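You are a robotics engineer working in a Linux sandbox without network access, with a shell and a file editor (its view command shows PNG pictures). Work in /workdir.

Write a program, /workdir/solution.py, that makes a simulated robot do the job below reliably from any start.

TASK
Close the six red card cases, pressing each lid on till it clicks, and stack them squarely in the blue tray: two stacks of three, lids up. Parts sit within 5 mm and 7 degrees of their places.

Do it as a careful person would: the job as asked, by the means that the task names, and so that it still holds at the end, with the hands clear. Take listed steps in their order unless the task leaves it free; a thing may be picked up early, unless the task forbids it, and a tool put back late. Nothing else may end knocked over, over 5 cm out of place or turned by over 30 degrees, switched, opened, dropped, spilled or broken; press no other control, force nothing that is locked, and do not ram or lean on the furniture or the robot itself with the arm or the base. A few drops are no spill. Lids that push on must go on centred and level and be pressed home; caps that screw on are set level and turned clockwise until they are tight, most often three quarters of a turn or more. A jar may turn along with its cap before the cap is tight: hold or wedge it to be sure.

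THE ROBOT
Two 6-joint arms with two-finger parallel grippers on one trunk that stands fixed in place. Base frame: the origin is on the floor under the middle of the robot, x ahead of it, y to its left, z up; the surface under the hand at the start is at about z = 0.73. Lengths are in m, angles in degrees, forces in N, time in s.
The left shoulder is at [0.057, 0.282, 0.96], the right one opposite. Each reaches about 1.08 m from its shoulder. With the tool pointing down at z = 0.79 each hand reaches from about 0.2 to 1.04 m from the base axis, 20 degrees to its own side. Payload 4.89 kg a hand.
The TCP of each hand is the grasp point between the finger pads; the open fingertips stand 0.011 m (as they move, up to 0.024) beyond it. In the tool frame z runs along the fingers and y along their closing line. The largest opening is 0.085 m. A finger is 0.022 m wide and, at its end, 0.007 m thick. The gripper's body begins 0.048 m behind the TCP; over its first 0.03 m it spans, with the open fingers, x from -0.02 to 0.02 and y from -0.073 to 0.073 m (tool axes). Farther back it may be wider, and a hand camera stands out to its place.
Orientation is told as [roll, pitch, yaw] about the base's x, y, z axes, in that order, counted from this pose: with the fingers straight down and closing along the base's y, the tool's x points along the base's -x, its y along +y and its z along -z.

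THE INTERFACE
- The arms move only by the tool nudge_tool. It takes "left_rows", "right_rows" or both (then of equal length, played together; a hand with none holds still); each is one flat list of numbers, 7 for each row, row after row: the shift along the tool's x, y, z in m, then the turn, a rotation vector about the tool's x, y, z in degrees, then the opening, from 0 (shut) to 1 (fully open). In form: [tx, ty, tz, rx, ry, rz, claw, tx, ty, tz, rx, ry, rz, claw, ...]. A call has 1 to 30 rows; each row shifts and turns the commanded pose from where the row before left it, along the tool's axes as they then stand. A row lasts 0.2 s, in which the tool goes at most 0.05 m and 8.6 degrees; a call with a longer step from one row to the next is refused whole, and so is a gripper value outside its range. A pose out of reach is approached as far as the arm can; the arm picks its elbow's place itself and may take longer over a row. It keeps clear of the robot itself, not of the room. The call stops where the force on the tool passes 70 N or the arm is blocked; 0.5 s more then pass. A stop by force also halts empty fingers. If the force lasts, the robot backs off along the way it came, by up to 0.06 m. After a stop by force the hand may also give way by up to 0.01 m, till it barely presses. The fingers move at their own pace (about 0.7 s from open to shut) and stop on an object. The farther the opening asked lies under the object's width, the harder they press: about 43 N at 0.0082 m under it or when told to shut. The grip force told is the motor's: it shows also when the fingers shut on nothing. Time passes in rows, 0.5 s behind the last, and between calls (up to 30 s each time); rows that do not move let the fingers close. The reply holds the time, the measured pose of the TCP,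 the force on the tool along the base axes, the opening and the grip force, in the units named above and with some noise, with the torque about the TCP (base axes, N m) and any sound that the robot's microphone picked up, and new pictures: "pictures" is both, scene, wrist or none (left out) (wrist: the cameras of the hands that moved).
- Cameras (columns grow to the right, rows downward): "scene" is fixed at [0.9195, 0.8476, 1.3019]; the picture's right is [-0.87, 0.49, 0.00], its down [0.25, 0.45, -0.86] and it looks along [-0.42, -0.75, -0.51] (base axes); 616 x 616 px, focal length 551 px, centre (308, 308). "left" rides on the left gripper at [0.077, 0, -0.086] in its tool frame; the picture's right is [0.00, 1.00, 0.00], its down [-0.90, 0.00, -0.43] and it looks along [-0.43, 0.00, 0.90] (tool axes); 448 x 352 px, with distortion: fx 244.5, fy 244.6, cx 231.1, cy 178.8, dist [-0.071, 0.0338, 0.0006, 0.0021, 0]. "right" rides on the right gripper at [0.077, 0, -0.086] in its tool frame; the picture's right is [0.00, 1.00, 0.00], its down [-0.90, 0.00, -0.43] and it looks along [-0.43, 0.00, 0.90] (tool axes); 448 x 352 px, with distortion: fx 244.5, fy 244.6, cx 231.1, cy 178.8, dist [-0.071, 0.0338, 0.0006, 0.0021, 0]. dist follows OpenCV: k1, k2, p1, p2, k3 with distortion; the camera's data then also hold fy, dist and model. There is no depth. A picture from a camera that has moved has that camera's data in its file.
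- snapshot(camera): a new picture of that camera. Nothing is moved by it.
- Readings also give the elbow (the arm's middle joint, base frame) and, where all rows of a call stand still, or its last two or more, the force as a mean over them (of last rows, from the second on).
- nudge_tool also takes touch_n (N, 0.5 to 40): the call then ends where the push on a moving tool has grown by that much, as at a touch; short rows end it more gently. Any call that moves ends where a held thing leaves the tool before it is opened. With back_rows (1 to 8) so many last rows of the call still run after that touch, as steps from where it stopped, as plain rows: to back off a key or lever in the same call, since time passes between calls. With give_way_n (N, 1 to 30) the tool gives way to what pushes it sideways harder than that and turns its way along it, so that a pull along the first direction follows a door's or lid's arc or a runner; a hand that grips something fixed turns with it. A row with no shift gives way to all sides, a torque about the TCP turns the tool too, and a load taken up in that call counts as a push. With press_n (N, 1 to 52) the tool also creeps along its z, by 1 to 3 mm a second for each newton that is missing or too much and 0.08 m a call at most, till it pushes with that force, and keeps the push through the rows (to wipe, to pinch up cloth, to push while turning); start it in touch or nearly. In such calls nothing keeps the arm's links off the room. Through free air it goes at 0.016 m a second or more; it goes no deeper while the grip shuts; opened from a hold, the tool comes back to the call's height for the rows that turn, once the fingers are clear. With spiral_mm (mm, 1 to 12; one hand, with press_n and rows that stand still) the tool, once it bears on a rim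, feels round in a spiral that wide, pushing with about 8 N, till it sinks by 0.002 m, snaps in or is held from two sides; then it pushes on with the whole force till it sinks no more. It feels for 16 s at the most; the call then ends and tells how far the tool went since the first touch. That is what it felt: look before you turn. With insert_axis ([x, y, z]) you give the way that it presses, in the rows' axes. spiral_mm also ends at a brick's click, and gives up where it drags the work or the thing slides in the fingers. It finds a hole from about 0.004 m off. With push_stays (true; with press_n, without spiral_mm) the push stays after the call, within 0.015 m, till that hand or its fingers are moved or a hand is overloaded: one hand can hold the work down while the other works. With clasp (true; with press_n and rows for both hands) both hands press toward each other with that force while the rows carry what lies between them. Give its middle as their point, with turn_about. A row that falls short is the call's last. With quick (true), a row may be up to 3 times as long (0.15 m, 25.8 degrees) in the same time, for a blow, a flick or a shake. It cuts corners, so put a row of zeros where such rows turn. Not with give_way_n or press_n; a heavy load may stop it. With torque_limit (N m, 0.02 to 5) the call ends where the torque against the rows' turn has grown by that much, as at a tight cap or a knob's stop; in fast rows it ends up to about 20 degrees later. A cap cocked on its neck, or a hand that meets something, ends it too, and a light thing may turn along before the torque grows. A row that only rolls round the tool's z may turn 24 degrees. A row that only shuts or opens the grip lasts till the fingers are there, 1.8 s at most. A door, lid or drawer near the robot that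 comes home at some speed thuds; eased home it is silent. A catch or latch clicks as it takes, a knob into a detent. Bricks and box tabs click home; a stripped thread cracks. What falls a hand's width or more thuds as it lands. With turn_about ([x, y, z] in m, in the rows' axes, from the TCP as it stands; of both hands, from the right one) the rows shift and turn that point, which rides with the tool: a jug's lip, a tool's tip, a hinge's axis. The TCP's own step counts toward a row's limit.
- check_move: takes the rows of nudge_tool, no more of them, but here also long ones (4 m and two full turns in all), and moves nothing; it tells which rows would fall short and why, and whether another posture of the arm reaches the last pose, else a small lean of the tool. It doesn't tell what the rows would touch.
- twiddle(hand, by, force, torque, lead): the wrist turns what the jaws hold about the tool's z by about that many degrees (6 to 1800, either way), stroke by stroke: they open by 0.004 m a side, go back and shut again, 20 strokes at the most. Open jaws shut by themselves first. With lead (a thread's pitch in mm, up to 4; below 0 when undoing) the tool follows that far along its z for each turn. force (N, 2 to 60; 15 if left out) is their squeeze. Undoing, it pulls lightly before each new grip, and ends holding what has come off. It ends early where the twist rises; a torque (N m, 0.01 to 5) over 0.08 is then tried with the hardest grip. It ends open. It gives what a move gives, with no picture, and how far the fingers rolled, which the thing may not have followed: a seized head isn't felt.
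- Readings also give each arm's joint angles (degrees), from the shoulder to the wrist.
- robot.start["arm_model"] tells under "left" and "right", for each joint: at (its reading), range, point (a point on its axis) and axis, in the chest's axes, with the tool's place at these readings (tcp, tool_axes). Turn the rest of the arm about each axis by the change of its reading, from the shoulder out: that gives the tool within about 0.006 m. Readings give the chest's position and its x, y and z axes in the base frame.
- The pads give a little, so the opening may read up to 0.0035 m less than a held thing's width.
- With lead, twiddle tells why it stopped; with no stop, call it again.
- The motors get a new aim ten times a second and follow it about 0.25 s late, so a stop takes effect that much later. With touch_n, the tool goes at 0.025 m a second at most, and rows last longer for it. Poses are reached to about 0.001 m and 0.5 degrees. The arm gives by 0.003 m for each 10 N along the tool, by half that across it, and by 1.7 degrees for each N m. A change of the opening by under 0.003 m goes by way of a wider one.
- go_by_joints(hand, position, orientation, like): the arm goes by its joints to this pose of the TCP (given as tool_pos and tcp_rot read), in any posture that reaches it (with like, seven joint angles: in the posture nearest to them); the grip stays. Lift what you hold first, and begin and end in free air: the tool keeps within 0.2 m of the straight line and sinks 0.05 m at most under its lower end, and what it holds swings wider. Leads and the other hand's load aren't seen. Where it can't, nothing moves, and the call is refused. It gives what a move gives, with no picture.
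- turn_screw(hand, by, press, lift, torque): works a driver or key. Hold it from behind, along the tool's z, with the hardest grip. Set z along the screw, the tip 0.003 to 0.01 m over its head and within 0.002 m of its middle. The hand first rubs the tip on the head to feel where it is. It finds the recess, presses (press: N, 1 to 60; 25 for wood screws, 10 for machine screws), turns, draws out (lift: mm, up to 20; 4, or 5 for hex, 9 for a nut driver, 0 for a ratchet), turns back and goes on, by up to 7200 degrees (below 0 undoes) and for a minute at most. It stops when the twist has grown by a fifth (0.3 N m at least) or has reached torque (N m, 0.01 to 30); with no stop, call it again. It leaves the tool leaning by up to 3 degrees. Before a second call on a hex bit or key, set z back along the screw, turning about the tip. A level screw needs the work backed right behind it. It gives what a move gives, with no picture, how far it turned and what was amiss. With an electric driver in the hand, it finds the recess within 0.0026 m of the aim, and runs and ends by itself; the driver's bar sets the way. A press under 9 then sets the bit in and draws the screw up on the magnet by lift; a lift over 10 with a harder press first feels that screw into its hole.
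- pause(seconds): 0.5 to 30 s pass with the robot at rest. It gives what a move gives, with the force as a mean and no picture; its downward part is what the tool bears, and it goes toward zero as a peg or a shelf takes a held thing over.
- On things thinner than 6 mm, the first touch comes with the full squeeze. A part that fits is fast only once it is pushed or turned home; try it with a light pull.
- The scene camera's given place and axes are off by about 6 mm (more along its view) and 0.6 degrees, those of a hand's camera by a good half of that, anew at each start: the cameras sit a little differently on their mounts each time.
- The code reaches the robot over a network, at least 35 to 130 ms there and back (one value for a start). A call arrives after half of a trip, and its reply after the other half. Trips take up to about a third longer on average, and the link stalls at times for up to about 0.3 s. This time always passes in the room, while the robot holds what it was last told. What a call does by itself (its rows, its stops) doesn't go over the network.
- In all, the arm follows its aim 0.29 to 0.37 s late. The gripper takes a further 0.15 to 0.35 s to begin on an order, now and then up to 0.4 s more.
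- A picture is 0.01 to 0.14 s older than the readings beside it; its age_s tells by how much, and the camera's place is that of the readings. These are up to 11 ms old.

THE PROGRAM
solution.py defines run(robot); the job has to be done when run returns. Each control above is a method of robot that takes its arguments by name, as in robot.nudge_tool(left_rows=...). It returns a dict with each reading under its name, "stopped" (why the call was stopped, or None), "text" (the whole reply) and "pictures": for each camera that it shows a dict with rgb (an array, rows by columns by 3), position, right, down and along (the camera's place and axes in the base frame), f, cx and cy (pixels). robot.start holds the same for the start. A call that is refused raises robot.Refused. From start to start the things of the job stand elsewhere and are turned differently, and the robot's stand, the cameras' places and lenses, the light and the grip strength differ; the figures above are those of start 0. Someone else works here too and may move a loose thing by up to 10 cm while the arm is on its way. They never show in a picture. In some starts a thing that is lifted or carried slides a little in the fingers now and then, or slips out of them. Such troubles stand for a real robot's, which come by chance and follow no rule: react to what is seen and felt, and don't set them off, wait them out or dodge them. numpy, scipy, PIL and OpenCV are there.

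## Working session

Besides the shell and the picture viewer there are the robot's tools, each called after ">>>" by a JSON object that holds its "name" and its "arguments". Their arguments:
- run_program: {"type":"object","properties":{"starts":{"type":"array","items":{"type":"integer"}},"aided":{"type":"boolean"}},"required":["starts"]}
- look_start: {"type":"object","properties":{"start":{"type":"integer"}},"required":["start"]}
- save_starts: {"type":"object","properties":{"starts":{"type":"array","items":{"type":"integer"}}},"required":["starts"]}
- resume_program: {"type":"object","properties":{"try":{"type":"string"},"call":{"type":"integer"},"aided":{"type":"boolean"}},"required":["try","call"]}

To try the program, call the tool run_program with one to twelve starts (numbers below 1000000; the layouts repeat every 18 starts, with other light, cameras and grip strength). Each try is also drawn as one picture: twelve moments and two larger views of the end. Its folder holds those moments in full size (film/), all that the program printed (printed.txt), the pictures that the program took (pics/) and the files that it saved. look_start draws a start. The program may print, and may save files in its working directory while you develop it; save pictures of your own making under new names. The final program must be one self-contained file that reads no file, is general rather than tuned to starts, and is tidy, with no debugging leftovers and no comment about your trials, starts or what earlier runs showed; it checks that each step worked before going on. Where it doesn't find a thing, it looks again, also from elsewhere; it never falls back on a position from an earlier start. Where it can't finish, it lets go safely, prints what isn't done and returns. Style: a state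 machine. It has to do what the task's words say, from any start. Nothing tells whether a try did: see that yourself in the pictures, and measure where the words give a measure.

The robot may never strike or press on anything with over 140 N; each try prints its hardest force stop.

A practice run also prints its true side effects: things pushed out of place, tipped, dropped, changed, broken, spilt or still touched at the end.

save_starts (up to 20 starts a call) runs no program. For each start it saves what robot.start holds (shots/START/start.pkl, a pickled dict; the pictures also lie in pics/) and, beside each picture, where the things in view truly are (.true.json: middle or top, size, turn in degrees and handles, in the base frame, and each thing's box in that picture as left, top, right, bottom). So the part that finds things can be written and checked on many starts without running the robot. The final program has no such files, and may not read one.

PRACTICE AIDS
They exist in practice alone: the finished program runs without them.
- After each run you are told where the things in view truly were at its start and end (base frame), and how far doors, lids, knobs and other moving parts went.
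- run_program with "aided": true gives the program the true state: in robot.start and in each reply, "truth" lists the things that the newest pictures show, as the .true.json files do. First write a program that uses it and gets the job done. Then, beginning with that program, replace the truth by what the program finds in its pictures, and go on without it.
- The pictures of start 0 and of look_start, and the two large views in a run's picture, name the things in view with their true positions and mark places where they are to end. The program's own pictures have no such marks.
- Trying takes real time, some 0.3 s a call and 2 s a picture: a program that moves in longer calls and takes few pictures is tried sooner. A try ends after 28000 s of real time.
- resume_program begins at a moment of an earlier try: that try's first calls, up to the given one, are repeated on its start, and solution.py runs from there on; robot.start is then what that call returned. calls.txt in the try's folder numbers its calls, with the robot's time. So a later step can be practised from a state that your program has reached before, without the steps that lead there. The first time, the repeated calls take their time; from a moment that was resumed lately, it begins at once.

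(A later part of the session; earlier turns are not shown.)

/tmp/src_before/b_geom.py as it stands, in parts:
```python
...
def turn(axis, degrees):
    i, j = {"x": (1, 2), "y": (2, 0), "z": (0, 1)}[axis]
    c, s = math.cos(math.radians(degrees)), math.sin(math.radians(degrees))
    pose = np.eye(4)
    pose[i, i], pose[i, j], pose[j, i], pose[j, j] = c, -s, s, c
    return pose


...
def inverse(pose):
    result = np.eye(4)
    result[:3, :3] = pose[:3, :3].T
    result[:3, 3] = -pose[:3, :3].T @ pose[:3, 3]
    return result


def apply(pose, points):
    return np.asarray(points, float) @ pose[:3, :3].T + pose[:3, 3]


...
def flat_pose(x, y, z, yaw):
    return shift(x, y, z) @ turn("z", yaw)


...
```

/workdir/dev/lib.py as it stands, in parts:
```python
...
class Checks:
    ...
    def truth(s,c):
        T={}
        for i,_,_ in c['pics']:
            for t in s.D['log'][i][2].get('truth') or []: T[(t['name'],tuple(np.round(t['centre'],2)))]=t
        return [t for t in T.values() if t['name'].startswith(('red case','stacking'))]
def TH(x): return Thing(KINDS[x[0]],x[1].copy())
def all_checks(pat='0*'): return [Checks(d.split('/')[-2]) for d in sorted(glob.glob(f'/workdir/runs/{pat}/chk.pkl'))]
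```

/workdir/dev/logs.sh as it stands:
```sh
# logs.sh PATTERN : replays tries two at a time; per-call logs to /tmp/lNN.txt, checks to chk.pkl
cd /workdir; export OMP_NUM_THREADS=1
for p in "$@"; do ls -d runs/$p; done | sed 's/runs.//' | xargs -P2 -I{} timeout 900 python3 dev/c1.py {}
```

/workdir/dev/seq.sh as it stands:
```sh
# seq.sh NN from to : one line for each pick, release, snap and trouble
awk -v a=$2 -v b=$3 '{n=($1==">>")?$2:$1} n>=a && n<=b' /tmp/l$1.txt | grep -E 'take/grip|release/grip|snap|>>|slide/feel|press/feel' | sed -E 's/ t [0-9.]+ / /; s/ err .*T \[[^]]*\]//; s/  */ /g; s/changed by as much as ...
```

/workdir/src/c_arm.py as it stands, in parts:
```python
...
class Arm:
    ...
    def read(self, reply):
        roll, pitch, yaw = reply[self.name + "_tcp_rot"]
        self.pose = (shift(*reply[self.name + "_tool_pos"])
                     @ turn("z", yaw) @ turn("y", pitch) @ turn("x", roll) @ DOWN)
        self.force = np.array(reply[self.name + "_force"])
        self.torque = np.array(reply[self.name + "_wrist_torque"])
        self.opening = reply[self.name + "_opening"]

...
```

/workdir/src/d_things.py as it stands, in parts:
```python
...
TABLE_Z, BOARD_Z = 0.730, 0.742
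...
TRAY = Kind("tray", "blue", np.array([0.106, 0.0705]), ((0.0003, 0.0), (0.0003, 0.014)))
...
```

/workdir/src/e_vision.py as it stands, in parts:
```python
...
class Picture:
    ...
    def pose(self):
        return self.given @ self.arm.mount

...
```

>>> {"name": "run_program", "arguments": {"starts": [113,114,116,119,123,124], "aided": true}}

```text
start 113: the program ran to its end; ended at 714 s after 390 calls; force stops 0; side effects: none; picture: runs/017_start113/film.png
truly, at the start (base frame, m): red case base middle [0.681, 0.197, 0.753], turned 90.0 degrees; red case base middle [0.813, 0.396, 0.753], turned 85.0 degrees; red case base middle [0.832, 0.206, 0.753], turned 161.0 degrees; red case base middle [0.664, -0.333, 0.753], turned -175.0 degrees; red case base middle [0.804, -0.198, 0.753], turned 94.0 degrees; red case base middle [0.916, -0.355, 0.753], turned -88.0 degrees; red case lid middle [0.686, 0.449, 0.752], turned -113.0 degrees; red case lid middle [0.674, 0.018, 0.753], turned 135.0 degrees; red case lid middle [0.917, 0.365, 0.753], turned -88.0 degrees; red case lid middle [0.666, -0.134, 0.753], turned -8.0 degrees; red case lid middle [0.803, -0.357, 0.753], turned -93.0 degrees; red case lid middle [0.918, -0.195, 0.753], turned 88.0 degrees; closing kit board middle [0.808, 0.005, 0.748], turned -90.0 degrees; stacking tray middle [0.848, 0.005, 0.749], turned -90.0 degrees
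truly, at the end (base frame, m): red case base middle [0.848, 0.063, 0.784], turned 0.0 degrees; red case base middle [0.848, 0.062, 0.759], turned 0.0 degrees; red case base middle [0.848, 0.063, 0.809], turned 0.0 degrees; red case base middle [0.848, -0.052, 0.784], turned 0.0 degrees; red case base middle [0.848, -0.053, 0.809], turned 0.0 degrees; red case lid middle [0.848, 0.063, 0.787], turned 180.0 degrees; red case lid middle [0.848, -0.052, 0.787], turned 180.0 degrees; red case lid middle [0.848, 0.062, 0.762], turned 0.0 degrees; red case lid middle [0.848, -0.053, 0.762], turned 0.0 degrees; red case lid middle [0.848, 0.063, 0.812], turned -180.0 degrees; red case lid middle [0.848, -0.053, 0.812], turned -180.0 degrees; reject base with a missing corner middle [0.52, 0.71, 0.861], turned 98.0 degrees; ribbed case lid middle [0.37, 0.74, 0.864], turned -7.0 degrees; card case middle [0.37, 0.74, 0.861], turned -7.0 degrees
Done: six closed cases stand in the tray, in two stacks of three.

start 114: the program ran to its end; ended at 493 s after 253 calls; force stops 0; side effects: batch lid is still touched; picture: runs/017_start114/film.png
truly, at the start (base frame, m): red case base middle [0.722, 0.219, 0.753], turned -108.0 degrees; red case base middle [0.853, 0.417, 0.753], turned 87.0 degrees; red case base middle [0.966, 0.255, 0.753], turned -92.0 degrees; red case base middle [0.729, -0.367, 0.753], turned 67.0 degrees; red case base middle [0.742, -0.159, 0.753], turned 179.0 degrees; red case base middle [0.966, -0.305, 0.753], turned -88.0 degrees; red case lid middle [0.738, 0.417, 0.753], turned -92.0 degrees; red case lid middle [0.853, 0.258, 0.753], turned 92.0 degrees; red case lid middle [0.967, 0.415, 0.753], turned -88.0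 degrees; red case lid middle [0.767, 0.05, 0.753], turned -98.0 degrees; red case lid middle [0.853, -0.307, 0.753], turned -93.0 degrees; red case lid middle [0.968, -0.145, 0.753], turned 88.0 degrees; closing kit board middle [0.858, 0.055, 0.748], turned -90.0 degrees
truly, at the end (base frame, m): red case base middle [0.741, 0.212, 0.753], turned -108.0 degrees; red case base middle [0.853, 0.416, 0.753], turned 87.0 degrees; red case base middle [0.966, 0.255, 0.753], turned -92.0 degrees; red case base middle [0.729, -0.367, 0.753], turned 67.0 degrees; red case base middle [0.742, -0.159, 0.753], turned 179.0 degrees; red case base middle [0.94, -0.306, 0.753], turned -88.0 degrees; red case lid middle [0.853, 0.416, 0.756], turned -93.0 degrees; red case lid middle [0.858, 0.232, 0.753], turned 92.0 degrees; red case lid middle [0.702, 0.065, 0.909], turned -60.0 degrees; red case lid middle [0.767, 0.05, 0.753], turned -98.0 degrees; red case lid middle [0.741, 0.212, 0.756], turned -108.0 degrees; red case lid middle [0.968, -0.145, 0.753], turned 88.0 degrees; closing kit board middle [0.858, 0.055, 0.748], turned -90.0 degrees; stacking tray middle [0.898, 0.055, 0.749], turned -90.0 degrees; reject base with a missing corner middle [0.57, 0.76, 0.861], turned 98.0 degrees; ribbed case lid middle [0.42, 0.79, 0.864], turned -7.0 degrees
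HAND_OVER: the upturned lid slipped out of the right hand
CLOSE: the lid is no longer held as it was taken
RECOVER: out of reach
RECOVER: out of reach
RECOVER: out of reach
RECOVER: out of reach
RECOVER: out of reach
RECOVER: out of reach
RECOVER: out of reach
RECOVER: out of reach
RECOVER: out of reach
RECOVER: out of reach
RECOVER: out of reach
RECOVER: out of reach
RECOVER: out of reach
RECOVER: out of reach
RECOVER: out of reach
RECOVER: out of reach
RECOVER: out of reach
RECOVER: out of reach
RECOVER: out of reach
FINISH: out of reach
Not done: 6 cases are not stacked, and 4 of them are not closed.

start 116: the program ran to its end; ended at 853 s after 438 calls; force stops 0; side effects: none; picture: runs/017_start116/film.png
truly, at the start (base frame, m): red case base middle [0.749, 0.22, 0.753], turned 23.0 degrees; red case base middle [1.004, 0.293, 0.753], turned 42.0 degrees; red case base middle [0.969, 0.098, 0.753], turned -137.0 degrees; red case base middle [0.342, -0.189, 0.752], turned -150.0 degrees; red case base middle [0.59, -0.097, 0.753], turned 124.0 degrees; red case base middle [0.573, -0.298, 0.753], turned -133.0 degrees; red case lid middle [0.951, 0.431, 0.75], turned -163.0 degrees; red case lid middle [0.892, 0.18, 0.753], turned 47.0 degrees; red case lid middle [1.083, 0.21, 0.753], turned -133.0 degrees; red case lid middle [0.552, 0.052, 0.753], turned -141.0 degrees; red case lid middle [0.492, -0.219, 0.753], turned -138.0 degrees; red case lid middle [0.688, -0.186, 0.753], turned 43.0 degrees; stacking tray middle [0.78, 0.005, 0.749], turned -135.0 degrees; closing kit board middle [0.752, 0.033, 0.748], turned -135.0 degrees
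truly, at the end (base frame, m): red case base middle [0.823, 0.045, 0.784], turned 135.0 degrees; red case base middle [0.742, -0.037, 0.809], turned 135.0 degrees; red case base middle [0.823, 0.046, 0.809], turned -45.0 degrees; red case base middle [0.821, 0.046, 0.759], turned 135.0 degrees; red case base middle [0.742, -0.037, 0.784], turned -45.0 degrees; red case lid middle [0.823, 0.045, 0.787], turned -45.0 degrees; red case lid middle [0.823, 0.046, 0.812], turned 135.0 degrees; red case lid middle [0.742, -0.037, 0.812], turned -45.0 degrees; red case lid middle [0.742, -0.037, 0.787], turned -45.0 degrees; red case lid middle [0.821, 0.046, 0.762], turned 135.0 degrees; red case lid middle [0.741, -0.037, 0.762], turned 135.0 degrees; blue t-shirt middle [0.786, -0.564, 0.774]
Done: six closed cases stand in the tray, in two stacks of three.

start 119: the program ran to its end; ended at 695 s after 418 calls; force stops 0; side effects: none; picture: runs/017_start119/film.png
truly, at the start (base frame, m): red case base middle [0.769, 0.179, 0.753], turned 128.0 degrees; red case base middle [1.004, 0.222, 0.753], turned 42.0 degrees; red case base middle [0.969, 0.027, 0.753], turned -137.0 degrees; red case base middle [0.412, -0.21, 0.753], turned -138.0 degrees; red case base middle [0.627, -0.196, 0.753], turned -142.0 degrees; red case base middle [0.573, -0.369, 0.753], turned -133.0 degrees; red case lid middle [0.948, 0.356, 0.752], turned 58.0 degrees; red case lid middle [0.892, 0.109, 0.753], turned 47.0 degrees; red case lid middle [1.083, 0.14, 0.753], turned -133.0 degrees; red case lid middle [0.524, -0.097, 0.753], turned -133.0 degrees; red case lid middle [0.492, -0.29, 0.753], turned -138.0 degrees; red case lid middle [0.668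, 0.056, 0.753], turned 147.0 degrees; stacking tray middle [0.78, -0.066, 0.749], turned -135.0 degrees; closing kit board middle [0.752, -0.038, 0.748], turned -135.0 degrees; blue t-shirt middle [0.786, -0.635, 0.774]
truly, at the end (base frame, m): red case base middle [0.819, -0.025, 0.759], turned 135.0 degrees; red case base middle [0.819, -0.025, 0.784], turned 135.0 degrees; red case base middle [0.82, -0.026, 0.809], turned -45.0 degrees; red case base middle [0.737, -0.109, 0.784], turned -45.0 degrees; red case base middle [0.737, -0.108, 0.809], turned -45.0 degrees; red case lid middle [0.737, -0.109, 0.787], turned 135.0 degrees; red case lid middle [0.819, -0.025, 0.787], turned 135.0 degrees; red case lid middle [0.739, -0.11, 0.762], turned -45.0 degrees; red case lid middle [0.737, -0.108, 0.812], turned -45.0 degrees; red case lid middle [0.82, -0.026, 0.812], turned -45.0 degrees; red case lid middle [0.819, -0.025, 0.762], turned 135.0 degrees
Done: six closed cases stand in the tray, in two stacks of three.

start 123: the program ran to its end; ended at 873 s after 489 calls; force stops 0; side effects: none; picture: runs/017_start123/film.png
truly, at the start (base frame, m): red case base middle [0.673, 0.232, 0.753], turned -115.0 degrees; red case base middle [0.794, 0.531, 0.753], turned -101.0 degrees; red case base middle [0.916, 0.305, 0.753], turned -92.0 degrees; red case base middle [0.677, -0.35, 0.751], turned -119.0 degrees; red case base middle [0.804, -0.098, 0.753], turned 94.0 degrees; red case base middle [0.916, -0.255, 0.753], turned -88.0 degrees; red case lid middle [0.659, 0.563, 0.749], turned 103.0 degrees; red case lid middle [0.803, 0.308, 0.753], turned 92.0 degrees; red case lid middle [0.917, 0.465, 0.753],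 turned -88.0 degrees; red case lid middle [0.675, -0.056, 0.753], turned -163.0 degrees; red case lid middle [0.803, -0.257, 0.753], turned -93.0 degrees; red case lid middle [0.918, -0.095, 0.753], turned 88.0 degrees; closing kit board middle [0.808, 0.105, 0.748], turned -90.0 degrees; stacking tray middle [0.848, 0.105, 0.749], turned -90.0 degrees
truly, at the end (base frame, m): red case base middle [0.848, 0.046, 0.759], turned 180.0 degrees; red case base middle [0.849, 0.164, 0.759], turned 0.0 degrees; red case base middle [0.849, 0.047, 0.784], turned -180.0 degrees; red case base middle [0.849, 0.163, 0.784], turned 0.0 degrees; red case base middle [0.85, 0.046, 0.809], turned 0.0 degrees; red case base middle [0.848, 0.162, 0.809], turned 0.0 degrees; red case lid middle [0.849, 0.047, 0.787], turned 0.0 degrees; red case lid middle [0.849, 0.163, 0.787], turned -180.0 degrees; red case lid middle [0.849, 0.164, 0.762], turned 0.0 degrees; red case lid middle [0.85, 0.046, 0.812], turned -180.0 degrees; red case lid middle [0.848, 0.046, 0.762], turned 180.0 degrees; red case lid middle [0.848, 0.162, 0.812], turned -180.0 degrees; reject base with a missing corner middle [0.52, 0.81, 0.861], turned 98.0 degrees; ribbed case lid middle [0.37, 0.84, 0.864], turned -7.0 degrees; card case middle [0.37, 0.84, 0.861], turned -7.0 degrees
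HAND_OVER: out of reach
Done: six closed cases stand in the tray, in two stacks of three.

start 124: the program ran to its end; ended at 711 s after 418 calls; force stops 0; side effects: none; picture: runs/017_start124/film.png
truly, at the start (base frame, m): red case base middle [0.741, 0.21, 0.753], turned -87.0 degrees; red case base middle [0.853, 0.367, 0.753], turned 87.0 degrees; red case base middle [0.966, 0.205, 0.753], turned -92.0 degrees; red case base middle [0.74, -0.357, 0.753], turned -93.0 degrees; red case base middle [0.87, -0.202, 0.753], turned 112.0 degrees; red case base middle [0.966, -0.355, 0.753], turned -88.0 degrees; red case lid middle [0.738, 0.367, 0.753], turned -92.0 degrees; red case lid middle [0.853, 0.208, 0.753], turned 92.0 degrees; red case lid middle [0.967, 0.365, 0.753], turned -88.0 degrees; red case lid middle [0.739, -0.198, 0.753], turned -88.0 degrees; red case lid middle [0.853, -0.357, 0.753], turned -93.0 degrees; red case lid middle [0.735, -0.048, 0.753], turned -94.0 degrees
truly, at the end (base frame, m): red case base middle [0.899, 0.063, 0.784], turned -180.0 degrees; red case base middle [0.899, 0.063, 0.809], turned 0.0 degrees; red case base middle [0.899, 0.063, 0.759], turned -180.0 degrees; red case base middle [0.901, -0.053, 0.784], turned 0.0 degrees; red case base middle [0.903, -0.052, 0.809], turned 0.0 degrees; red case lid middle [0.899, 0.063, 0.812], turned -180.0 degrees; red case lid middle [0.899, 0.063, 0.762], turned 0.0 degrees; red case lid middle [0.903, -0.052, 0.812], turned 0.0 degrees; red case lid middle [0.901, -0.053, 0.787], turned 0.0 degrees; red case lid middle [0.899, 0.063, 0.787], turned -180.0 degrees; red case lid middle [0.899, -0.053, 0.762], turned 0.0 degrees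; ribbed case lid middle [0.42, 0.74, 0.864], turned -7.0 degrees; reject base with a missing corner middle [0.57, 0.71, 0.861], turned 98.0 degrees
Done: six closed cases stand in the tray, in two stacks of three.
```

```bash
cd /workdir; export OMP_NUM_THREADS=1; sh dev/logs.sh '017_*' ; cat dev/sh.sh; sh dev/seq.sh 114 0 300 | head -50
```

```text
awk -v a=$2 -v b=$3 '{n=($1==">>")?$2:$1} n>=a && n<=b' /tmp/l$1.txt | sed 's/changed by as much as was asked/TOUCH/; s/  */ /g; s/<genexpr>.//; s/recover.empty_hands.put_on_board/rec/' | cut -c1-${4:-150}
29 slide/feel l 15 [744.6 211.2 770.6] 0.0852 
36 slide/feel l 11 [952.6 413.4 770.7] 0.0852 
45 pick/TAKE r 1 [ 854.1 -270.7 761.8] 0.0801 
 >> 47 HAND_OVER: the upturned lid slipped out of the right hand
77 slide/feel l 11 [855.0 230.0 771.5] 0.0852 
85 pick/TAKE r 1 [ 848.2 -337.7 761.4] 0.08 
93 hand_over/TAKE l 1 [711.4 59.2 865.0] 0.0798 
94 hand_over/release/grip r 1 [697.6 35.7 898.3] 0.0852 
108 close/push_home l 7 [739.1 210.8 762.3] 0.0798 heard: snap
110 close/push_home/REL l 1 [740.1 210.6 761.4] 0.0852 
118 slide/feel r 20 [ 934.3 -307.2 767.2] 0.0852 
126 pick/TAKE l 1 [738.5 416.9 760.5] 0.08 
140 close/push_home l 7 [853.2 416.9 763.4] 0.08 heard: snap
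142 close/push_home/REL l 1 [852.7 416.2 763.3] 0.0852 
150 pick/TAKE l 1 [954.6 452.1 761.8] 0.0797 
158 hand_over/TAKE r 1 [710.7 50.2 866.2] 0.0799 
159 hand_over/release/grip l 1 [696.3 75.2 897.9] 0.0852 
 >> 163 CLOSE: the lid is no longer held as it was taken
 >> 167 RECOVER: out of reach
 >> 172 RECOVER: out of reach
 >> 176 RECOVER: out of reach
 >> 180 RECOVER: out of reach
 >> 184 RECOVER: out of reach
 >> 188 RECOVER: out of reach
 >> 192 RECOVER: out of reach
 >> 196 RECOVER: out of reach
 >> 201 RECOVER: out of reach
 >> 206 RECOVER: out of reach
 >> 210 RECOVER: out of reach
 >> 214 RECOVER: out of reach
 >> 220 RECOVER: out of reach
 >> 224 RECOVER: out of reach
 >> 228 RECOVER: out of reach
 >> 233 RECOVER: out of reach
 >> 239 RECOVER: out of reach
 >> 243 RECOVER: out of reach
 >> 247 RECOVER: out of reach
 >> 252 FINISH: out of reach
 >> 252 Not done: 6 cases are not stacked, and 4 of them are not closed.
```

View /workdir/runs/017_start114/film.png

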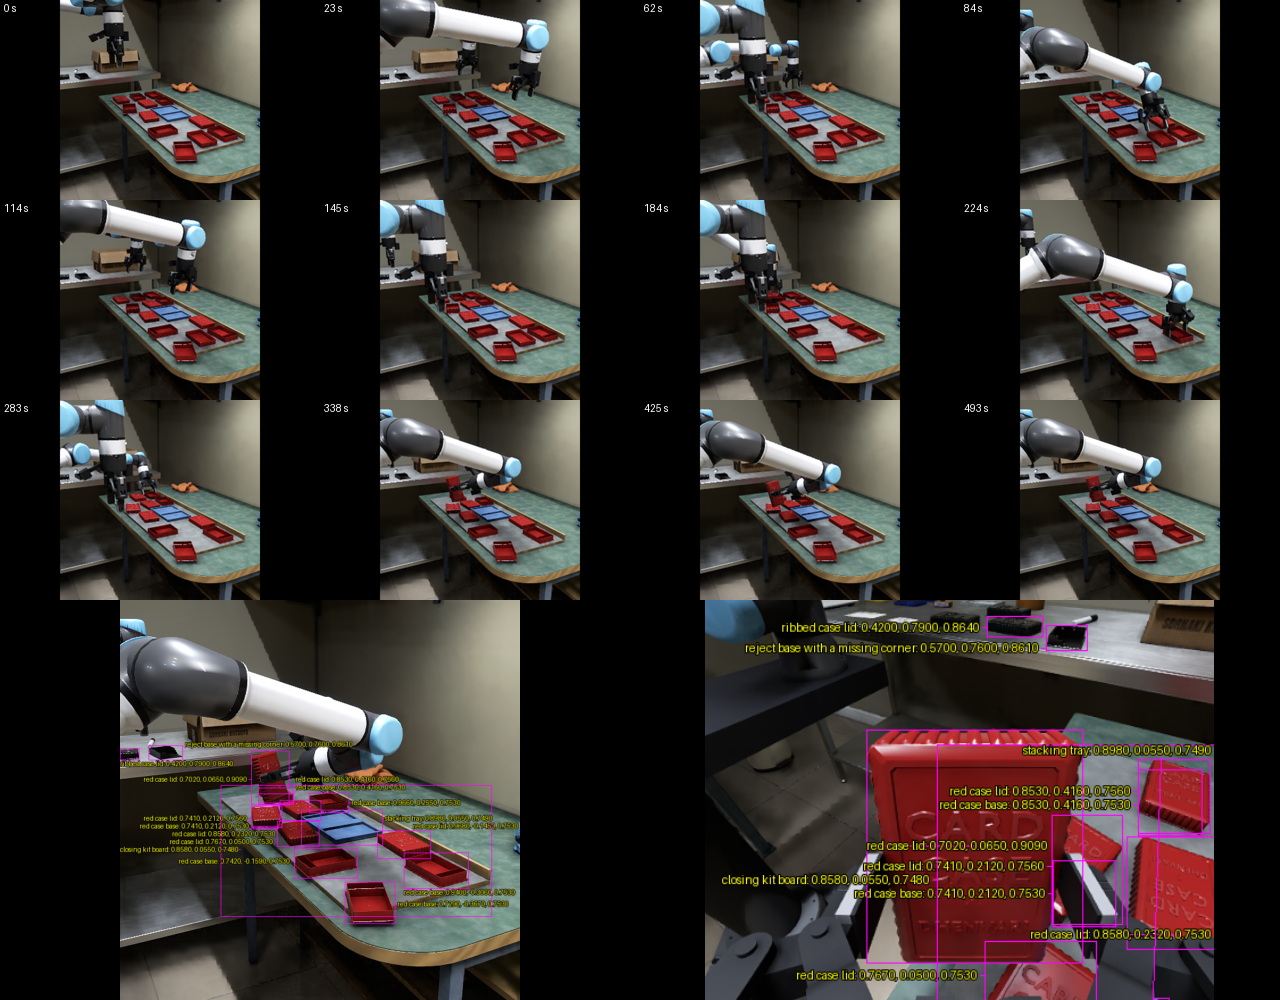

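```bash
cd /workdir; export OMP_NUM_THREADS=1; sh dev/sh.sh 114 150 178 200; echo; sh dev/seq.sh 123 0 500 | grep -B4 -A4 "out of"; cat dev/c1.py; cat dev/rp.py
```

```text
150 pick/take/grip l 1 t 284.6 [954.6 452.1 761.8] err [ 0.1 -0.0 0.1] F [ 0.5 -0.7 0.0] T [-0.02, 0.03, 0.01] 0.0797 
151 pick l 2 t 285.7 [954.9 452.0 808.2] err [ 0.3 -0.1 -0.6] F [ 0.1 -0.5 -0.8] T [0.01, 0.01, 0.01] 0.0797 
152 hand_over/travel l 27 t 291.9 [696.4 74.8 897.8] err [-1.1 -0.1 -2.2] F [-0.4 0.0 -0.3] T [-0.02, -0.01, 0.01] 0.0797 
153 hand_over/travel r 13 t 296.0 [751.2 -22.1 892.5] err [-1.0 -0.6 -0.6] F [ 0.5 -0.5 -0.3] T [-0.02, -0.02, -0.01] 0.0852 
154 hand_over r 3 t 297.3 [730.8 13.8 879.7] err [-0.8 -0.2 -0.6] F [0.1 0.1 0.5] T [0.02, 0.01, 0.01] 0.0852 
155 hand_over/look pic right
156 hand_over/straddle/settle r 2 t 298.5 [723.5 26.9 874.9] err [ 0.3 0.0 -0.2] F [ 0.2 0.4 -0.5] T [0.02, -0.01, 0.0] 0.0852 
157 hand_over/straddle/feel r 18 t 302.7 [710.2 50.2 866.0] err [ 0.3 0.3 -0.2] F [ 0.2 0.9 -0.2] T [0.0, 0.01, 0.03] 0.0852 
158 hand_over/take/grip r 1 t 304.8 [710.7 50.2 866.2] err [0.6 0.1 0.2] F [ 0.9 -0.4 0.5] T [0.15, -0.17, -0.67] 0.0799 
159 hand_over/release/grip l 1 t 306.1 [696.3 75.2 897.9] err [-0.4 0.4 -0.5] F [-0.1 0.0 -0.5] T [0.0, 0.0, 0.04] 0.0852 
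160 hand_over l 2 t 307.1 [658.5 141.9 920.0] err [ 0.6 -0.2 1.1] F [ 0.4 -0.9 -0.4] T [-0.01, -0.02, -0.02] 0.0852 
161 hand_over/park l 12 t 310.2 [449.5 420.0 999.2] err [-0.5 0.0 -0.8] F [0.0 0.4 0.3] T [0.01, 0.02, -0.01] 0.0852 
162 close/sight r 14 t 313.7 [ 874.3 -162.0 806.4] err [-0.1 -0.1 0.2] F [-0.3 -0.6 0.0] T [0.0, 0.0, -0.03] 0.0799 
163 close/sight/look pic right
 >> 163 CLOSE: the lid is no longer held as it was taken
164 rec/lower r 27 t 320.1 [710.3 49.5 918.5] err [ 0.3 -0.3 0.3] F [ 0.4 0.4 -0.1] T [-0.02, 0.03, 0.01] 0.0799 
165 rec/lower/settle r 2 t 321.1 [710.2 49.4 891.9] err [ 0.2 -0.4 -0.3] F [-0.1 0.1 0.1] T [-0.05, 0.01, -0.01] 0.0799 
166 rec/lower/feel r 21 t 326.0 [709.4 49.2 859.6] err [-0.6 -0.6 0.4] F [-0.3 0.5 -1.1] T [-0.03, -0.01, -0.03] 0.0799 
167 rec/lower r 2 t 327.1 [709.6 49.6 918.3] err [-0.4 -0.2 0.1] F [0.6 0.4 0.4] T [0.02, -0.03, 0.02] 0.0799 
 >> 167 RECOVER: out of reach
168 rec/lower r 2 t 328.3 [709.7 49.9 918.4] err [-0.3 0.1 0.2] F [1.5 0.0 0.1] T [0.0, -0.02, -0.02] 0.0799 
169 rec/lower/settle r 2 t 329.3 [711.0 49.5 892.7] err [ 1.0 -0.3 0.5] F [-0.4 0.1 -0.2] T [-0.02, 0.0, -0.02] 0.0799 
170 rec/lower/settle r 2 t 330.4 [710.1 49.9 891.8] err [ 0.1 0.1 -0.4] F [0.5 0.3 0.7] T [0.0, -0.01, 0.02] 0.0799 
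171 rec/lower/feel r 21 t 335.3 [710.1 49.7 858.3] err [ 0.1 -0.1 -0.9] F [ 0.1 1.6 -0.9] T [-0.02, 0.02, 0.0] 0.0799 
172 rec/lower r 2 t 336.4 [710.1 49.6 917.6] err [ 0.1 -0.2 -0.6] F [ 0.3 0.1 -0.4] T [0.01, -0.04, 0.0] 0.0799 
 >> 172 RECOVER: out of reach
173 rec/lower r 2 t 337.6 [710.2 49.6 917.8] err [ 0.2 -0.2 -0.4] F [ 0.9 -0.5 -0.2] T [-0.02, -0.01, 0.02] 0.0799 
174 rec/lower/settle r 2 t 338.7 [710.0 49.6 892.3] err [ 0.0 -0.2 0.1] F [ 0.0 0.2 -0.7] T [0.04, 0.0, -0.01] 0.0799 
175 rec/lower/feel r 21 t 343.6 [710.0 49.5 859.4] err [ 0.0 -0.3 0.2] F [ 0.7 -0.1 -0.1] T [-0.02, -0.02, 0.0] 0.0799 
176 rec/lower r 2 t 344.6 [710.3 48.8 917.1] err [ 0.3 -1.0 -1.1] F [-0.8 -0.8 -0.9] T [-0.05, -0.01, 0.0] 0.0799 
 >> 176 RECOVER: out of reach
177 rec/lower r 2 t 345.8 [710.2 50.3 918.8] err [0.2 0.5 0.6] F [ 0.1 0.0 -0.7] T [-0.01, -0.05, -0.01] 0.0799 
178 rec/lower/settle r 2 t 346.9 [709.4 49.9 892.5] err [-0.6 0.1 0.3] F [ 0.1 -0.9 -0.2] T [0.02, 0.02, 0.02] 0.0799 

66 pick/TAKE l 1 [659.1 563.6 754.9] 0.0799 
79 close/push_home l 7 [906.7 308.2 761.8] 0.0799 heard: snap
81 close/push_home/REL l 1 [905.9 308.2 760.9] 0.0853 
88 pick/TAKE l 1 [906.1 426.1 763.0] 0.08 
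 >> 96 HAND_OVER: out of reach
104 rec/REL l 1 [687.5 345.7 762.9] 0.0854 
132 pick/TAKE r 1 [ 801.5 -296.9 760.1] 0.0799 
142 hand_over/TAKE l 1 [774.2 106.0 868.7] 0.0802 
143 hand_over/release/grip r 1 [768.2 84.8 901.0] 0.0848 
# replay runs with their own code; keep every close check and every survey with its pictures and the truth.  RUN[:last call]
import sys; sys.path.insert(0,'/workdir/dev')
from rp import *
import numpy as np, pickle, re
np.set_printoptions(precision=1,suppress=True,linewidth=200,floatmode='fixed')
for spec in sys.argv[1:]:
    run,_,stop=spec.partition(':')
    LOG=open(f"/tmp/l{run.split('start')[1]}.txt",'w',buffering=1); G=setup(run); out=[]; last={}; truth={}
    def hook(i,name,kw,rep):
        if name=='snapshot': last['i']=i; print(i,where(),'pic',kw['camera'],file=LOG)
        else:
            for a in job.robot.arms:
                if a.name+'_rows' in kw:
                    p=np.array(rep[a.name+'_tool_pos'])*1000
                    print(i,where(),a.name[0],len(kw[a.name+'_rows'])//7,'t',rep['time'],p,'err',p-a.aim[:3,3]*1000,'F',np.array(rep[a.name+'_force']),'T',[round(x,2) for x in rep[a.name+'_wrist_torque']],rep[a.name+'_opening'],re.sub('stopped in row|the commanded.*| hand|the force on the tool','',rep['stopped'] or '')[:60],*[l for l in rep['text'].split('\n') if l.startswith('heard')],file=LOG)
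        if stop and i>int(stop): raise End
    P=G['Picture']; init=P.__init__
    def pinit(s,shot,arm): init(s,shot,arm); s.i=last['i']
    P.__init__=pinit
    J=G['Job']
    def things(L): return [(t.kind.name,t.pose.copy()) for t in L]
    def state(s): return dict(mounts={x.name:x.mount.copy() for x in s.robot.arms},parts=things(s.world.parts),stacked=things(s.world.stacked),stacks=[things(k) for k in s.world.stacks],
        fallen=things(getattr(s.world,'fallen',[])),closed=getattr(s.world,'closed',0),fixtures=things([s.world.tray,s.world.rail]),loads=things([l.part for l in s.loads.values()]))
    def wrapm(name,desc):
        f=getattr(J,name)
        def g(s,*a):
            rec=dict(what=name,where=where(),ok=False,**state(s),**desc(s,*a)); out.append(rec)
            try: r=f(s,*a); rec['ok']=True
            finally: rec['after']={k:v for k,v in desc(s,*a).items() if k!='pics'}
            return r
        setattr(J,name,g)
    pics=lambda L:[(p.i,p.arm.name,np.packbits(p.clear>0)) for p in L]
    wrapm('confirm',lambda s,t,L,*a:dict(thing=things([t])[0],pics=pics(L)))
    wrapm('look_in_hand',lambda s,arm,p:dict(thing=things([s.loads[arm].part])[0],pics=pics([p] if not isinstance(p,list) else p)))
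    wrapm('find_fixtures',lambda s,L:dict(pics=pics(L),calibrated=s.calibrated))
    link=Replay(run,hook); job=J(link); G['print']=lambda *a:print('   >>',link.i-1,*a,file=LOG)
    try: job.run()
    except (End,AssertionError) as e: print('   >> END',repr(e),file=LOG)
    pickle.dump(out,open(f'/workdir/runs/{run}/chk.pkl','wb'))
# replay a recorded try with the code that ran it; usage: rp.py RUN [from to]
import sys,pickle,re,inspect
def setup(run):
    code=open(f'/workdir/runs/{run}/solution.py').read().split('\nimport pickle as _pickle')[0]
    G={'__name__':'sol'}; import types; m=types.ModuleType('sol'); sys.modules['sol']=m; G=m.__dict__
    exec(compile(code,'sol','exec'),G); return G
class End(BaseException): pass
class Replay:
    class Refused(Exception): pass
    def __init__(s,run,hook=None):
        D=pickle.load(open(f'/workdir/runs/{run}/rec.pkl','rb')); s.start=D['start']; s.log=D['log']; s.i=0; s.hook=hook
    def get(s,i):
        import cv2
        rep=dict(s.log[i][2]); rep['pictures']={c:dict(p,rgb=cv2.imdecode(p['rgb'],1)) for c,p in rep['pictures'].items()}; return rep
    def __getattr__(s,name):
        def call(**kw):
            if s.i>=len(s.log): raise End
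            n,k,rep=s.log[s.i]; assert n==name,(s.i,n,name)
            if isinstance(rep,str): s.i+=1; raise s.Refused(rep)
            rep=s.get(s.i); s.i+=1
            if s.hook: s.hook(s.i-1,name,kw,rep)
            return rep
        return call
def where():
    return '/'.join(f.function for f in inspect.stack(0)[::-1] if f.filename=='sol' and f.function not in('run','play','go','<listcomp>'))
if __name__=='__main__':
    import numpy as np
    np.set_printoptions(precision=1,suppress=True,linewidth=200,floatmode='fixed')
    G=setup(sys.argv[1]); lo,hi=(int(sys.argv[2]),int(sys.argv[3])) if len(sys.argv)>2 else (0,0)
    def hook(i,name,kw,rep):
        if not lo<=i<=hi: return
        if name=='snapshot': print(i,where(),'pic',kw['camera']); return
        for a in job.robot.arms:
            if a.name+'_rows' in kw:
                p=np.array(rep[a.name+'_tool_pos'])*1000
                print(i,where(),a.name[0],len(kw[a.name+'_rows'])//7,'t',rep['time'],p,'err',p-a.aim[:3,3]*1000,'F',np.array(rep[a.name+'_force']),'T',[round(x,2) for x in rep[a.name+'_wrist_torque']],rep[a.name+'_opening'],re.sub('stopped in row|the commanded.*| hand|the force on the tool','',rep['stopped'] or '')[:60],*[l for l in rep['text'].split('\n') if l.startswith('heard')])
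    link=Replay(sys.argv[1],hook); job=G['Job'](link)
    G['print']=lambda *a: print('   >>',link.i-1,*a)
    try: job.run()
    except End: pass
```

```bash
cd /workdir; export OMP_NUM_THREADS=1; sh dev/sh.sh 123 88 106 200; cat dev/h1.py; python3 dev/h1.py 114 2>&1 | tail -20; cat dev/p5.py; python3 dev/p5.py '017_*'
```

```text
88 pick/take/grip l 1 t 159.5 [906.1 426.1 763.0] err [-0.1 -0.1 0.6] F [-0.1 -0.5 0.6] T [0.0, -0.01, 0.01] 0.08 
89 pick l 2 t 160.7 [905.7 426.1 808.7] err [-0.4 -0.0 -1.2] F [-0.1 0.7 0.5] T [-0.02, 0.0, 0.05] 0.08 
90 hand_over/travel l 18 t 165.0 [768.5 124.3 900.3] err [0.6 0.1 0.3] F [ 0.6 -0.1 0.5] T [-0.02, 0.05, 0.04] 0.08 
91 hand_over/travel r 17 t 170.0 [738.7 14.8 891.9] err [-0.1 -0.9 -2.0] F [0.0 0.5 1.0] T [-0.01, 0.01, -0.04] 0.0854 
92 hand_over r 3 t 171.3 [751.2 51.7 883.0] err [ 1.6 -3.8 1.3] F [-0.8 0.0 -0.9] T [0.02, -0.01, 0.01] 0.0854 
93 hand_over/look pic right
94 hand_over/straddle/settle r 2 t 172.6 [753.1 71.2 872.2] err [-0.6 -0.5 -2.1] F [-0.5 0.8 -0.5] T [0.03, -0.02, -0.01] 0.0854 
95 hand_over/straddle/settle r 2 t 174.5 [752.6 74.5 874.8] err [-1.1 2.8 0.5] F [ 0.3 0.0 -0.1] T [0.02, 0.01, 0.02] 0.0854 
96 hand_over/straddle/settle r 2 t 175.6 [753.5 72.1 874.5] err [-0.2 0.4 0.2] F [-0.9 -0.3 0.5] T [0.01, 0.01, 0.0] 0.0854 
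 >> 96 HAND_OVER: out of reach
97 recover/empty_hands r 2 t 176.7 [739.0 26.4 888.9] err [-1.9 0.6 0.2] F [ 0.9 -0.2 -0.8] T [0.0, 0.01, 0.01] 0.0854 
98 recover/empty_hands/park r 16 t 180.7 [ 451.5 -419.9 998.7] err [ 1.5 0.1 -1.3] F [ 0.1 0.0 -0.6] T [0.03, -0.04, -0.02] 0.0854 
99 rec/lower l 16 t 184.7 [687.5 344.8 817.6] err [-0.6 -1.2 2.6] F [-0.2 -0.5 -0.8] T [0.02, -0.02, 0.0] 0.08 
100 rec/lower/settle l 2 t 185.8 [689.0 346.6 789.9] err [0.9 0.6 0.9] F [ 0.8 0.4 -0.4] T [0.0, 0.0, 0.0] 0.08 
101 rec/lower/settle l 2 t 186.9 [688.8 346.6 788.6] err [ 0.7 0.6 -0.4] F [ 0.0 -0.1 0.0] T [-0.01, -0.01, 0.02] 0.08 
102 rec/lower/settle l 2 t 188.0 [687.7 345.7 787.7] err [-0.4 -0.3 -1.3] F [-1.0 -0.5 -0.5] T [-0.04, 0.02, -0.02] 0.08 
103 rec/lower/feel l 20 t 192.2 [687.6 345.6 762.9] err [-0.5 -0.4 6.9] F [1.2 0.3 1.6] T [0.04, -0.06, 0.0] 0.08 18 (left): TOUCH; 
104 rec/let_go/release/grip l 1 t 193.6 [687.5 345.7 762.9] err [-0.1 0.1 0.0] F [-0.9 -0.1 -0.6] T [0.0, -0.01, 0.0] 0.0854 
105 rec/let_go l 2 t 194.7 [687.4 345.8 809.7] err [-0.1 0.1 -0.2] F [ 0.9 -0.9 -0.4] T [0.0, 0.02, 0.01] 0.0854 
106 survey/look_around/look_with_both l 15 t 198.4 [ 635.3 485.6 1040.7] err [ 0.9 1.3 -1.2] F [-0.4 0.6 1.0] T [0.04, 0.01, -0.01] 0.0854 
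106 survey/look_around/look_with_both r 15 t 198.4 [ 658.0 -76.4 1035.6] err [ 0.0 3.6 -2.0] F [ 0.2 0.3 -0.1] T [0.01, -0.01, 0.0] 0.0854 
import sys,re
for n in sys.argv[1:]:
    L=[l for l in open(f'/tmp/l{n}.txt') if re.match(r'\d+ (close|hand_over/take|pick/take)',l)]
    out='';prev=''
    for l in L:
        w=l.split()[1]
        if 'take' in w: src='H' if 'hand' in w else 'P'; new=True; continue
        if w=='close/sight' and new:
            m=re.search(r'\[(.*?)\]',l).group(1).split(); out+=f"\n {n} {l.split()[0]} {src}{l.split()[2]} "; new=False
        if w=='close/sight' and prev not in('close/sight/look',): out+=' |'
        if 'feel' in w:
            F=[float(x) for x in re.search(r'F \[(.*?)\]',l).group(1).split()]
            out+=('T' if 'as was asked' in l else '.')+(f'{F[2]:.0f}' if abs(F[2])>1.5 else '')
        if 'snap' in l: out+='*'
        if w=='close/press/release/grip': out+=' '+re.search(r'\[(.*?)\]',l).group(1)
        if 'press_on_top' in w: out+='^'
        prev=w
    print(out)

 114 97 Hl  |....T*
 114 128 Pl  |....T*
 114 162 Hr  |
# every set-down over the tray: true offset of the held case from its place before and after the last descent, and at the end
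exec(open('/workdir/dev/lib.py').read())
np.set_printoptions(precision=1,suppress=True,linewidth=200,floatmode='fixed',sign=' ')
A=[]
for d in sorted(sum([glob.glob(f'/workdir/runs/{p}/rec.pkl') for p in sys.argv[1:]],[])):
    D=pickle.load(open(d,'rb')); arms={n:Arm(n,D['start']) for n in('left','right')}; rel={}; tray=None; line=None
    for i,(n,k,rep) in enumerate(D['log']):
        if isinstance(rep,str): continue
        if n=='snapshot':
            a=arms[k['camera']]
            for t in rep.get('truth') or []:
                if 'tray' in t['name']: tray=t
                if t['name']=='red case lid' and t['centre'][2]>.785 and np.linalg.norm(t['centre']-a.pose[:3,3])<.04 and a.opening<.083:
                    rel.setdefault(a.name,[]).append(inverse(a.pose)@flat_pose(*t['centre'],t['yaw']))
            if line:
                c=[t for t in rep['truth'] if t['name']=='red case lid' and np.linalg.norm(t['centre']-where)<.012]
                if c and a.opening>.083: fin=e(inverse(T)@shift(*c[0]['centre']))[:2]; print(line,'final',fin); A.append([*e0,*e1,*fin]); line=None
            continue
        before={h:a.pose for h,a in arms.items()}
        for a in arms.values(): a.read(rep)
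        for h,a in arms.items():
            if a.opening>.083 or a.opening<.07: rel.pop(h,None)
            if h+'_rows' in k and 'touch_n' in k and h in rel and tray:
                R=np.mean(rel[h][-2:],0); T=flat_pose(*tray['centre'][:2],BOARD_Z,tray['yaw']); C=inverse(T)@a.pose@R; C0=inverse(T)@before[h]@R
                if abs(abs(C[0,3])-.058)<.02 and abs(C[1,3])<.02:
                    e=lambda C:np.array([C[0,3]-.058*np.sign(C[0,3]),C[1,3],C[2,3]-.014-POCKET_FLOOR])*1000
                    e0,e1=e(C0)[:2],e(C)[:2]; where=(a.pose@R)[:3,3]; line=f"{d.split('/')[-2]} {i} {h[0]} {e0} {e(C)}"
A=np.array(A); print('rms before',np.sqrt((A[:,:2]**2).mean(0)),'touch',np.sqrt((A[:,2:4]**2).mean(0)),'final',np.sqrt((A[:,4:]**2).mean(0)),'descent',(A[:,2:4]-A[:,:2]).std(0),'release',(A[:,4:]-A[:,2:4]).std(0))
017_start113 271 l [-0.2  0.2] [ 0.7  0.5  0.6] final [ 1.0  0.0]
017_start113 290 r [-1.0  0.5] [-0.3  0.1 -0.2] final [-0.0  0.0]
017_start113 308 r [-0.7  0.2] [-1.1  0.5 24.8] final [-1.0  1.0]
017_start113 328 l [ 1.6 -0.3] [-0.1  0.2 25.9] final [ 0.0  0.0]
017_start113 345 l [-0.5 -0.5] [-0.5 -0.2 50.3] final [ 0.0  0.0]
017_start113 363 r [-1.2  0.8] [-0.6  0.4 50.4] final [-0.0  0.0]
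017_start116 318 r [-1.1  1.2] [-1.3  1.3  0.4] final [-0.7  2.1]
017_start116 336 l [-1.0  0.6] [-0.1  0.2  0.3] final [ 0.0 -0.0]
017_start116 354 r [-1.6  3.0] [-1.5  2.4 25.8] final [-1.4  2.8]
017_start116 373 l [-1.1  1.6] [-1.2  1.8 25.3] final [-0.7  2.1]
017_start116 393 r [-0.2  3.9] [-1.9  3.0 51.2] final [-1.4  2.8]
017_start116 412 l [-1.0  1.0] [-2.0  0.9 50.0] final [-1.4  1.4]
017_start119 297 r [-0.1  0.3] [ 1.6  1.6  0.3] final [ 2.1  2.1]
017_start119 316 r [ 0.8 -0.1] [ 1.0 -1.3 -0.0] final [ 1.4 -1.4]
017_start119 334 r [ 1.3 -1.6] [ 1.6 -1.2 25.6] final [ 1.4 -1.4]
017_start119 352 r [ 2.0  0.4] [  3.3   0.5  25.0] final [ 2.8  0.0]
017_start119 374 r [ 3.3 -1.5] [ 2.1 -0.5 49.9] final [ 2.1 -0.7]
017_start119 392 r [ 2.4 -1.1] [ 2.1 -0.6 50.0] final [ 1.4  0.0]
017_start123 350 l [ 0.7  0.3] [ 0.5 -0.4  0.3] final [ 1.0  0.0]
017_start123 375 l [ 1.7 -1.1] [-0.3  0.9  0.1] final [-1.0  1.0]
017_start123 394 l [ 0.8  0.6] [  0.2   0.8  24.8] final [-0.0  1.0]
017_start123 418 r [ 0.2  0.2] [  0.4   0.8  25.1] final [-0.0  1.0]
017_start123 439 l [-0.6  3.8] [  0.9   2.1  49.9] final [ 1.0  2.0]
017_start123 462 r [ 2.9  1.2] [  0.7   0.0  50.6] final [ 1.0  0.0]
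017_start124 280 l [ 0.1  0.8] [-0.7 -0.1  0.8] final [ 0.0  0.0]
017_start124 302 r [-1.2  0.6] [-0.3  0.9  0.3] final [-0.0  1.0]
017_start124 324 l [-1.6 -1.2] [-0.7  0.3 25.5] final [ 0.0  0.0]
017_start124 347 r [-1.7  1.4] [  0.2   2.4  25.0] final [-0.0  3.0]
017_start124 368 r [-1.4  2.0] [-0.7  3.6 50.0] final [-1.0  4.0]
017_start124 391 l [ 1.8 -0.6] [-0.8  0.5 50.1] final [ 0.0  0.0]
rms before [ 1.4  1.5] touch [ 1.2  1.3] final [ 1.1  1.5] descent [ 1.2  0.9] release [ 0.4  0.4]
```

```bash
cd /workdir; export OMP_NUM_THREADS=1; cat > dev/p8.py <<'EOF'
# check_top: measured offset of the top case from its pocket against the truth
exec(open('/workdir/dev/lib.py').read())
np.set_printoptions(precision=1,suppress=True,linewidth=200,floatmode='fixed',sign=' ')
A=[]
for C in all_checks(sys.argv[1]):
    tray=None
    for c in C.all:
        if c['what']!='confirm' or 'check_top' not in c['where']: continue
        th=TH(c['after']['thing'])
        if th.kind is TRAY: tray=th; continue
        T=C.truth(c); tt=[t for t in T if 'tray' in t['name']]
        ls=[t for t in T if np.linalg.norm(t['centre']-apply(th.pose,[0,0,.0125]))<.008]
        if not tt or not ls: continue
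        TT=flat_pose(*tt[0]['centre'][:2],BOARD_Z,tt[0]['yaw']); 
        if TT[:3,0]@tray.pose[:3,0]<0: TT=TT@turn('z',180)
        e=lambda T,p:(lambda q:np.array([q[0]-.058*np.sign(q[0]),q[1]])*1000)(apply(inverse(T),p))
        m,t=e(tray.pose,th.pose[:3,3]),e(TT,np.mean([l['centre'] for l in ls],0))
        print(C.run,c['pics'][0][:2],'z',round(th.pose[2,3],3),'measured',m,'true',t,'err',m-t,'| tray err',apply(inverse(TT),tray.pose[:3,3])[:2]*1000); A.append(m-t)
print(np.sqrt((np.array(A)**2).mean(0)))
EOF
python3 dev/p8.py '017_*'
```

```text
017_start113 (275, 'left') z 0.748 measured [-0.4 -0.2] true [-1.0  0.0] err [ 0.6 -0.2] | tray err [ 0.3  0.3]
017_start113 (294, 'right') z 0.748 measured [ 0.2  0.0] true [ 0.0  0.0] err [ 0.2  0.0] | tray err [ 0.4  1.6]
017_start113 (312, 'right') z 0.773 measured [ 0.7  0.0] true [ 1.0 -1.0] err [-0.3  1.0] | tray err [ 0.4  1.4]
017_start113 (332, 'left') z 0.773 measured [-0.3 -0.3] true [ 0.0  0.0] err [-0.3 -0.3] | tray err [-0.2  0.5]
017_start113 (349, 'left') z 0.798 measured [-0.0 -0.1] true [ 0.0  0.0] err [-0.0 -0.1] | tray err [-0.3  0.5]
017_start113 (367, 'right') z 0.798 measured [ 0.8  0.2] true [ 0.0  0.0] err [ 0.8  0.2] | tray err [-0.0  1.1]
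017_start116 (322, 'right') z 0.748 measured [ 0.2 -0.8] true [ 0.7 -2.1] err [-0.5  1.3] | tray err [ 0.9 -1.2]
017_start116 (340, 'left') z 0.748 measured [-0.1  0.1] true [-0.0  0.0] err [-0.1  0.1] | tray err [ 0.5 -0.5]
017_start116 (358, 'right') z 0.773 measured [ 1.6 -1.9] true [ 1.4 -2.8] err [ 0.1  1.0] | tray err [ 0.8 -1.2]
017_start116 (377, 'left') z 0.773 measured [ 0.4 -1.2] true [ 0.7 -2.1] err [-0.2  0.9] | tray err [ 0.6 -0.4]
017_start116 (397, 'right') z 0.798 measured [ 1.9 -3.0] true [ 1.4 -2.8] err [ 0.5 -0.2] | tray err [ 0.5 -0.9]
017_start116 (416, 'left') z 0.798 measured [ 1.1 -0.9] true [ 1.4 -1.4] err [-0.3  0.5] | tray err [ 0.6 -0.3]
017_start119 (301, 'right') z 0.748 measured [-1.8 -1.2] true [-2.1 -2.1] err [ 0.4  1.0] | tray err [-1.3 -0.2]
017_start119 (320, 'right') z 0.748 measured [-0.4  0.7] true [-1.4  1.4] err [ 1.1 -0.7] | tray err [-1.5 -0.1]
017_start119 (338, 'right') z 0.773 measured [-1.1  0.5] true [-1.4  1.4] err [ 0.4 -0.9] | tray err [-1.7  0.2]
017_start119 (356, 'right') z 0.773 measured [-2.6 -0.5] true [-2.8  0.0] err [ 0.3 -0.5] | tray err [-1.5 -0.2]
017_start119 (378, 'right') z 0.798 measured [-1.6  0.7] true [-2.1  0.7] err [ 0.5 -0.0] | tray err [-1.7 -0.3]
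017_start119 (396, 'right') z 0.798 measured [-1.0 -0.3] true [-1.4  0.0] err [ 0.5 -0.3] | tray err [-1.7 -0.2]
017_start123 (354, 'left') z 0.748 measured [-0.1  0.2] true [-1.0  0.0] err [ 0.9  0.2] | tray err [-0.5 -0.0]
017_start123 (379, 'left') z 0.748 measured [ 0.3 -0.9] true [ 1.0 -1.0] err [-0.7  0.1] | tray err [ 0.1 -0.3]
017_start123 (398, 'left') z 0.773 measured [-0.1 -0.2] true [ 0.0 -1.0] err [-0.1  0.8] | tray err [-0.4 -0.4]
017_start123 (422, 'right') z 0.773 measured [-0.6 -0.5] true [ 0.0 -1.0] err [-0.6  0.5] | tray err [-0.6  0.2]
017_start123 (443, 'left') z 0.798 measured [-0.5 -2.0] true [-1.0 -2.0] err [ 0.5 -0.0] | tray err [-0.6  0.2]
017_start123 (466, 'right') z 0.798 measured [-0.8 -0.2] true [-1.0  0.0] err [ 0.2 -0.2] | tray err [-0.8  0.4]
017_start124 (284, 'left') z 0.748 measured [ 0.1  0.1] true [ 0.0  0.0] err [ 0.1  0.1] | tray err [ 0.0  0.3]
017_start124 (306, 'right') z 0.748 measured [ 0.4  0.0] true [ 0.0  0.0] err [ 0.4  0.0] | tray err [ 0.4  0.0]
017_start124 (328, 'left') z 0.773 measured [-0.1  0.1] true [ 0.0  0.0] err [-0.1  0.1] | tray err [ 0.4  0.1]
017_start124 (351, 'right') z 0.773 measured [ 0.3 -1.9] true [ 0.0 -3.0] err [ 0.3  1.1] | tray err [ 0.6 -0.2]
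017_start124 (372, 'right') z 0.798 measured [ 0.9 -3.2] true [ 1.0 -4.0] err [-0.1  0.8] | tray err [ 0.6 -0.2]
017_start124 (395, 'left') z 0.798 measured [-0.4  0.0] true [ 0.0  0.0] err [-0.4  0.0] | tray err [ 0.6  0.0]
[ 0.4  0.6]
```

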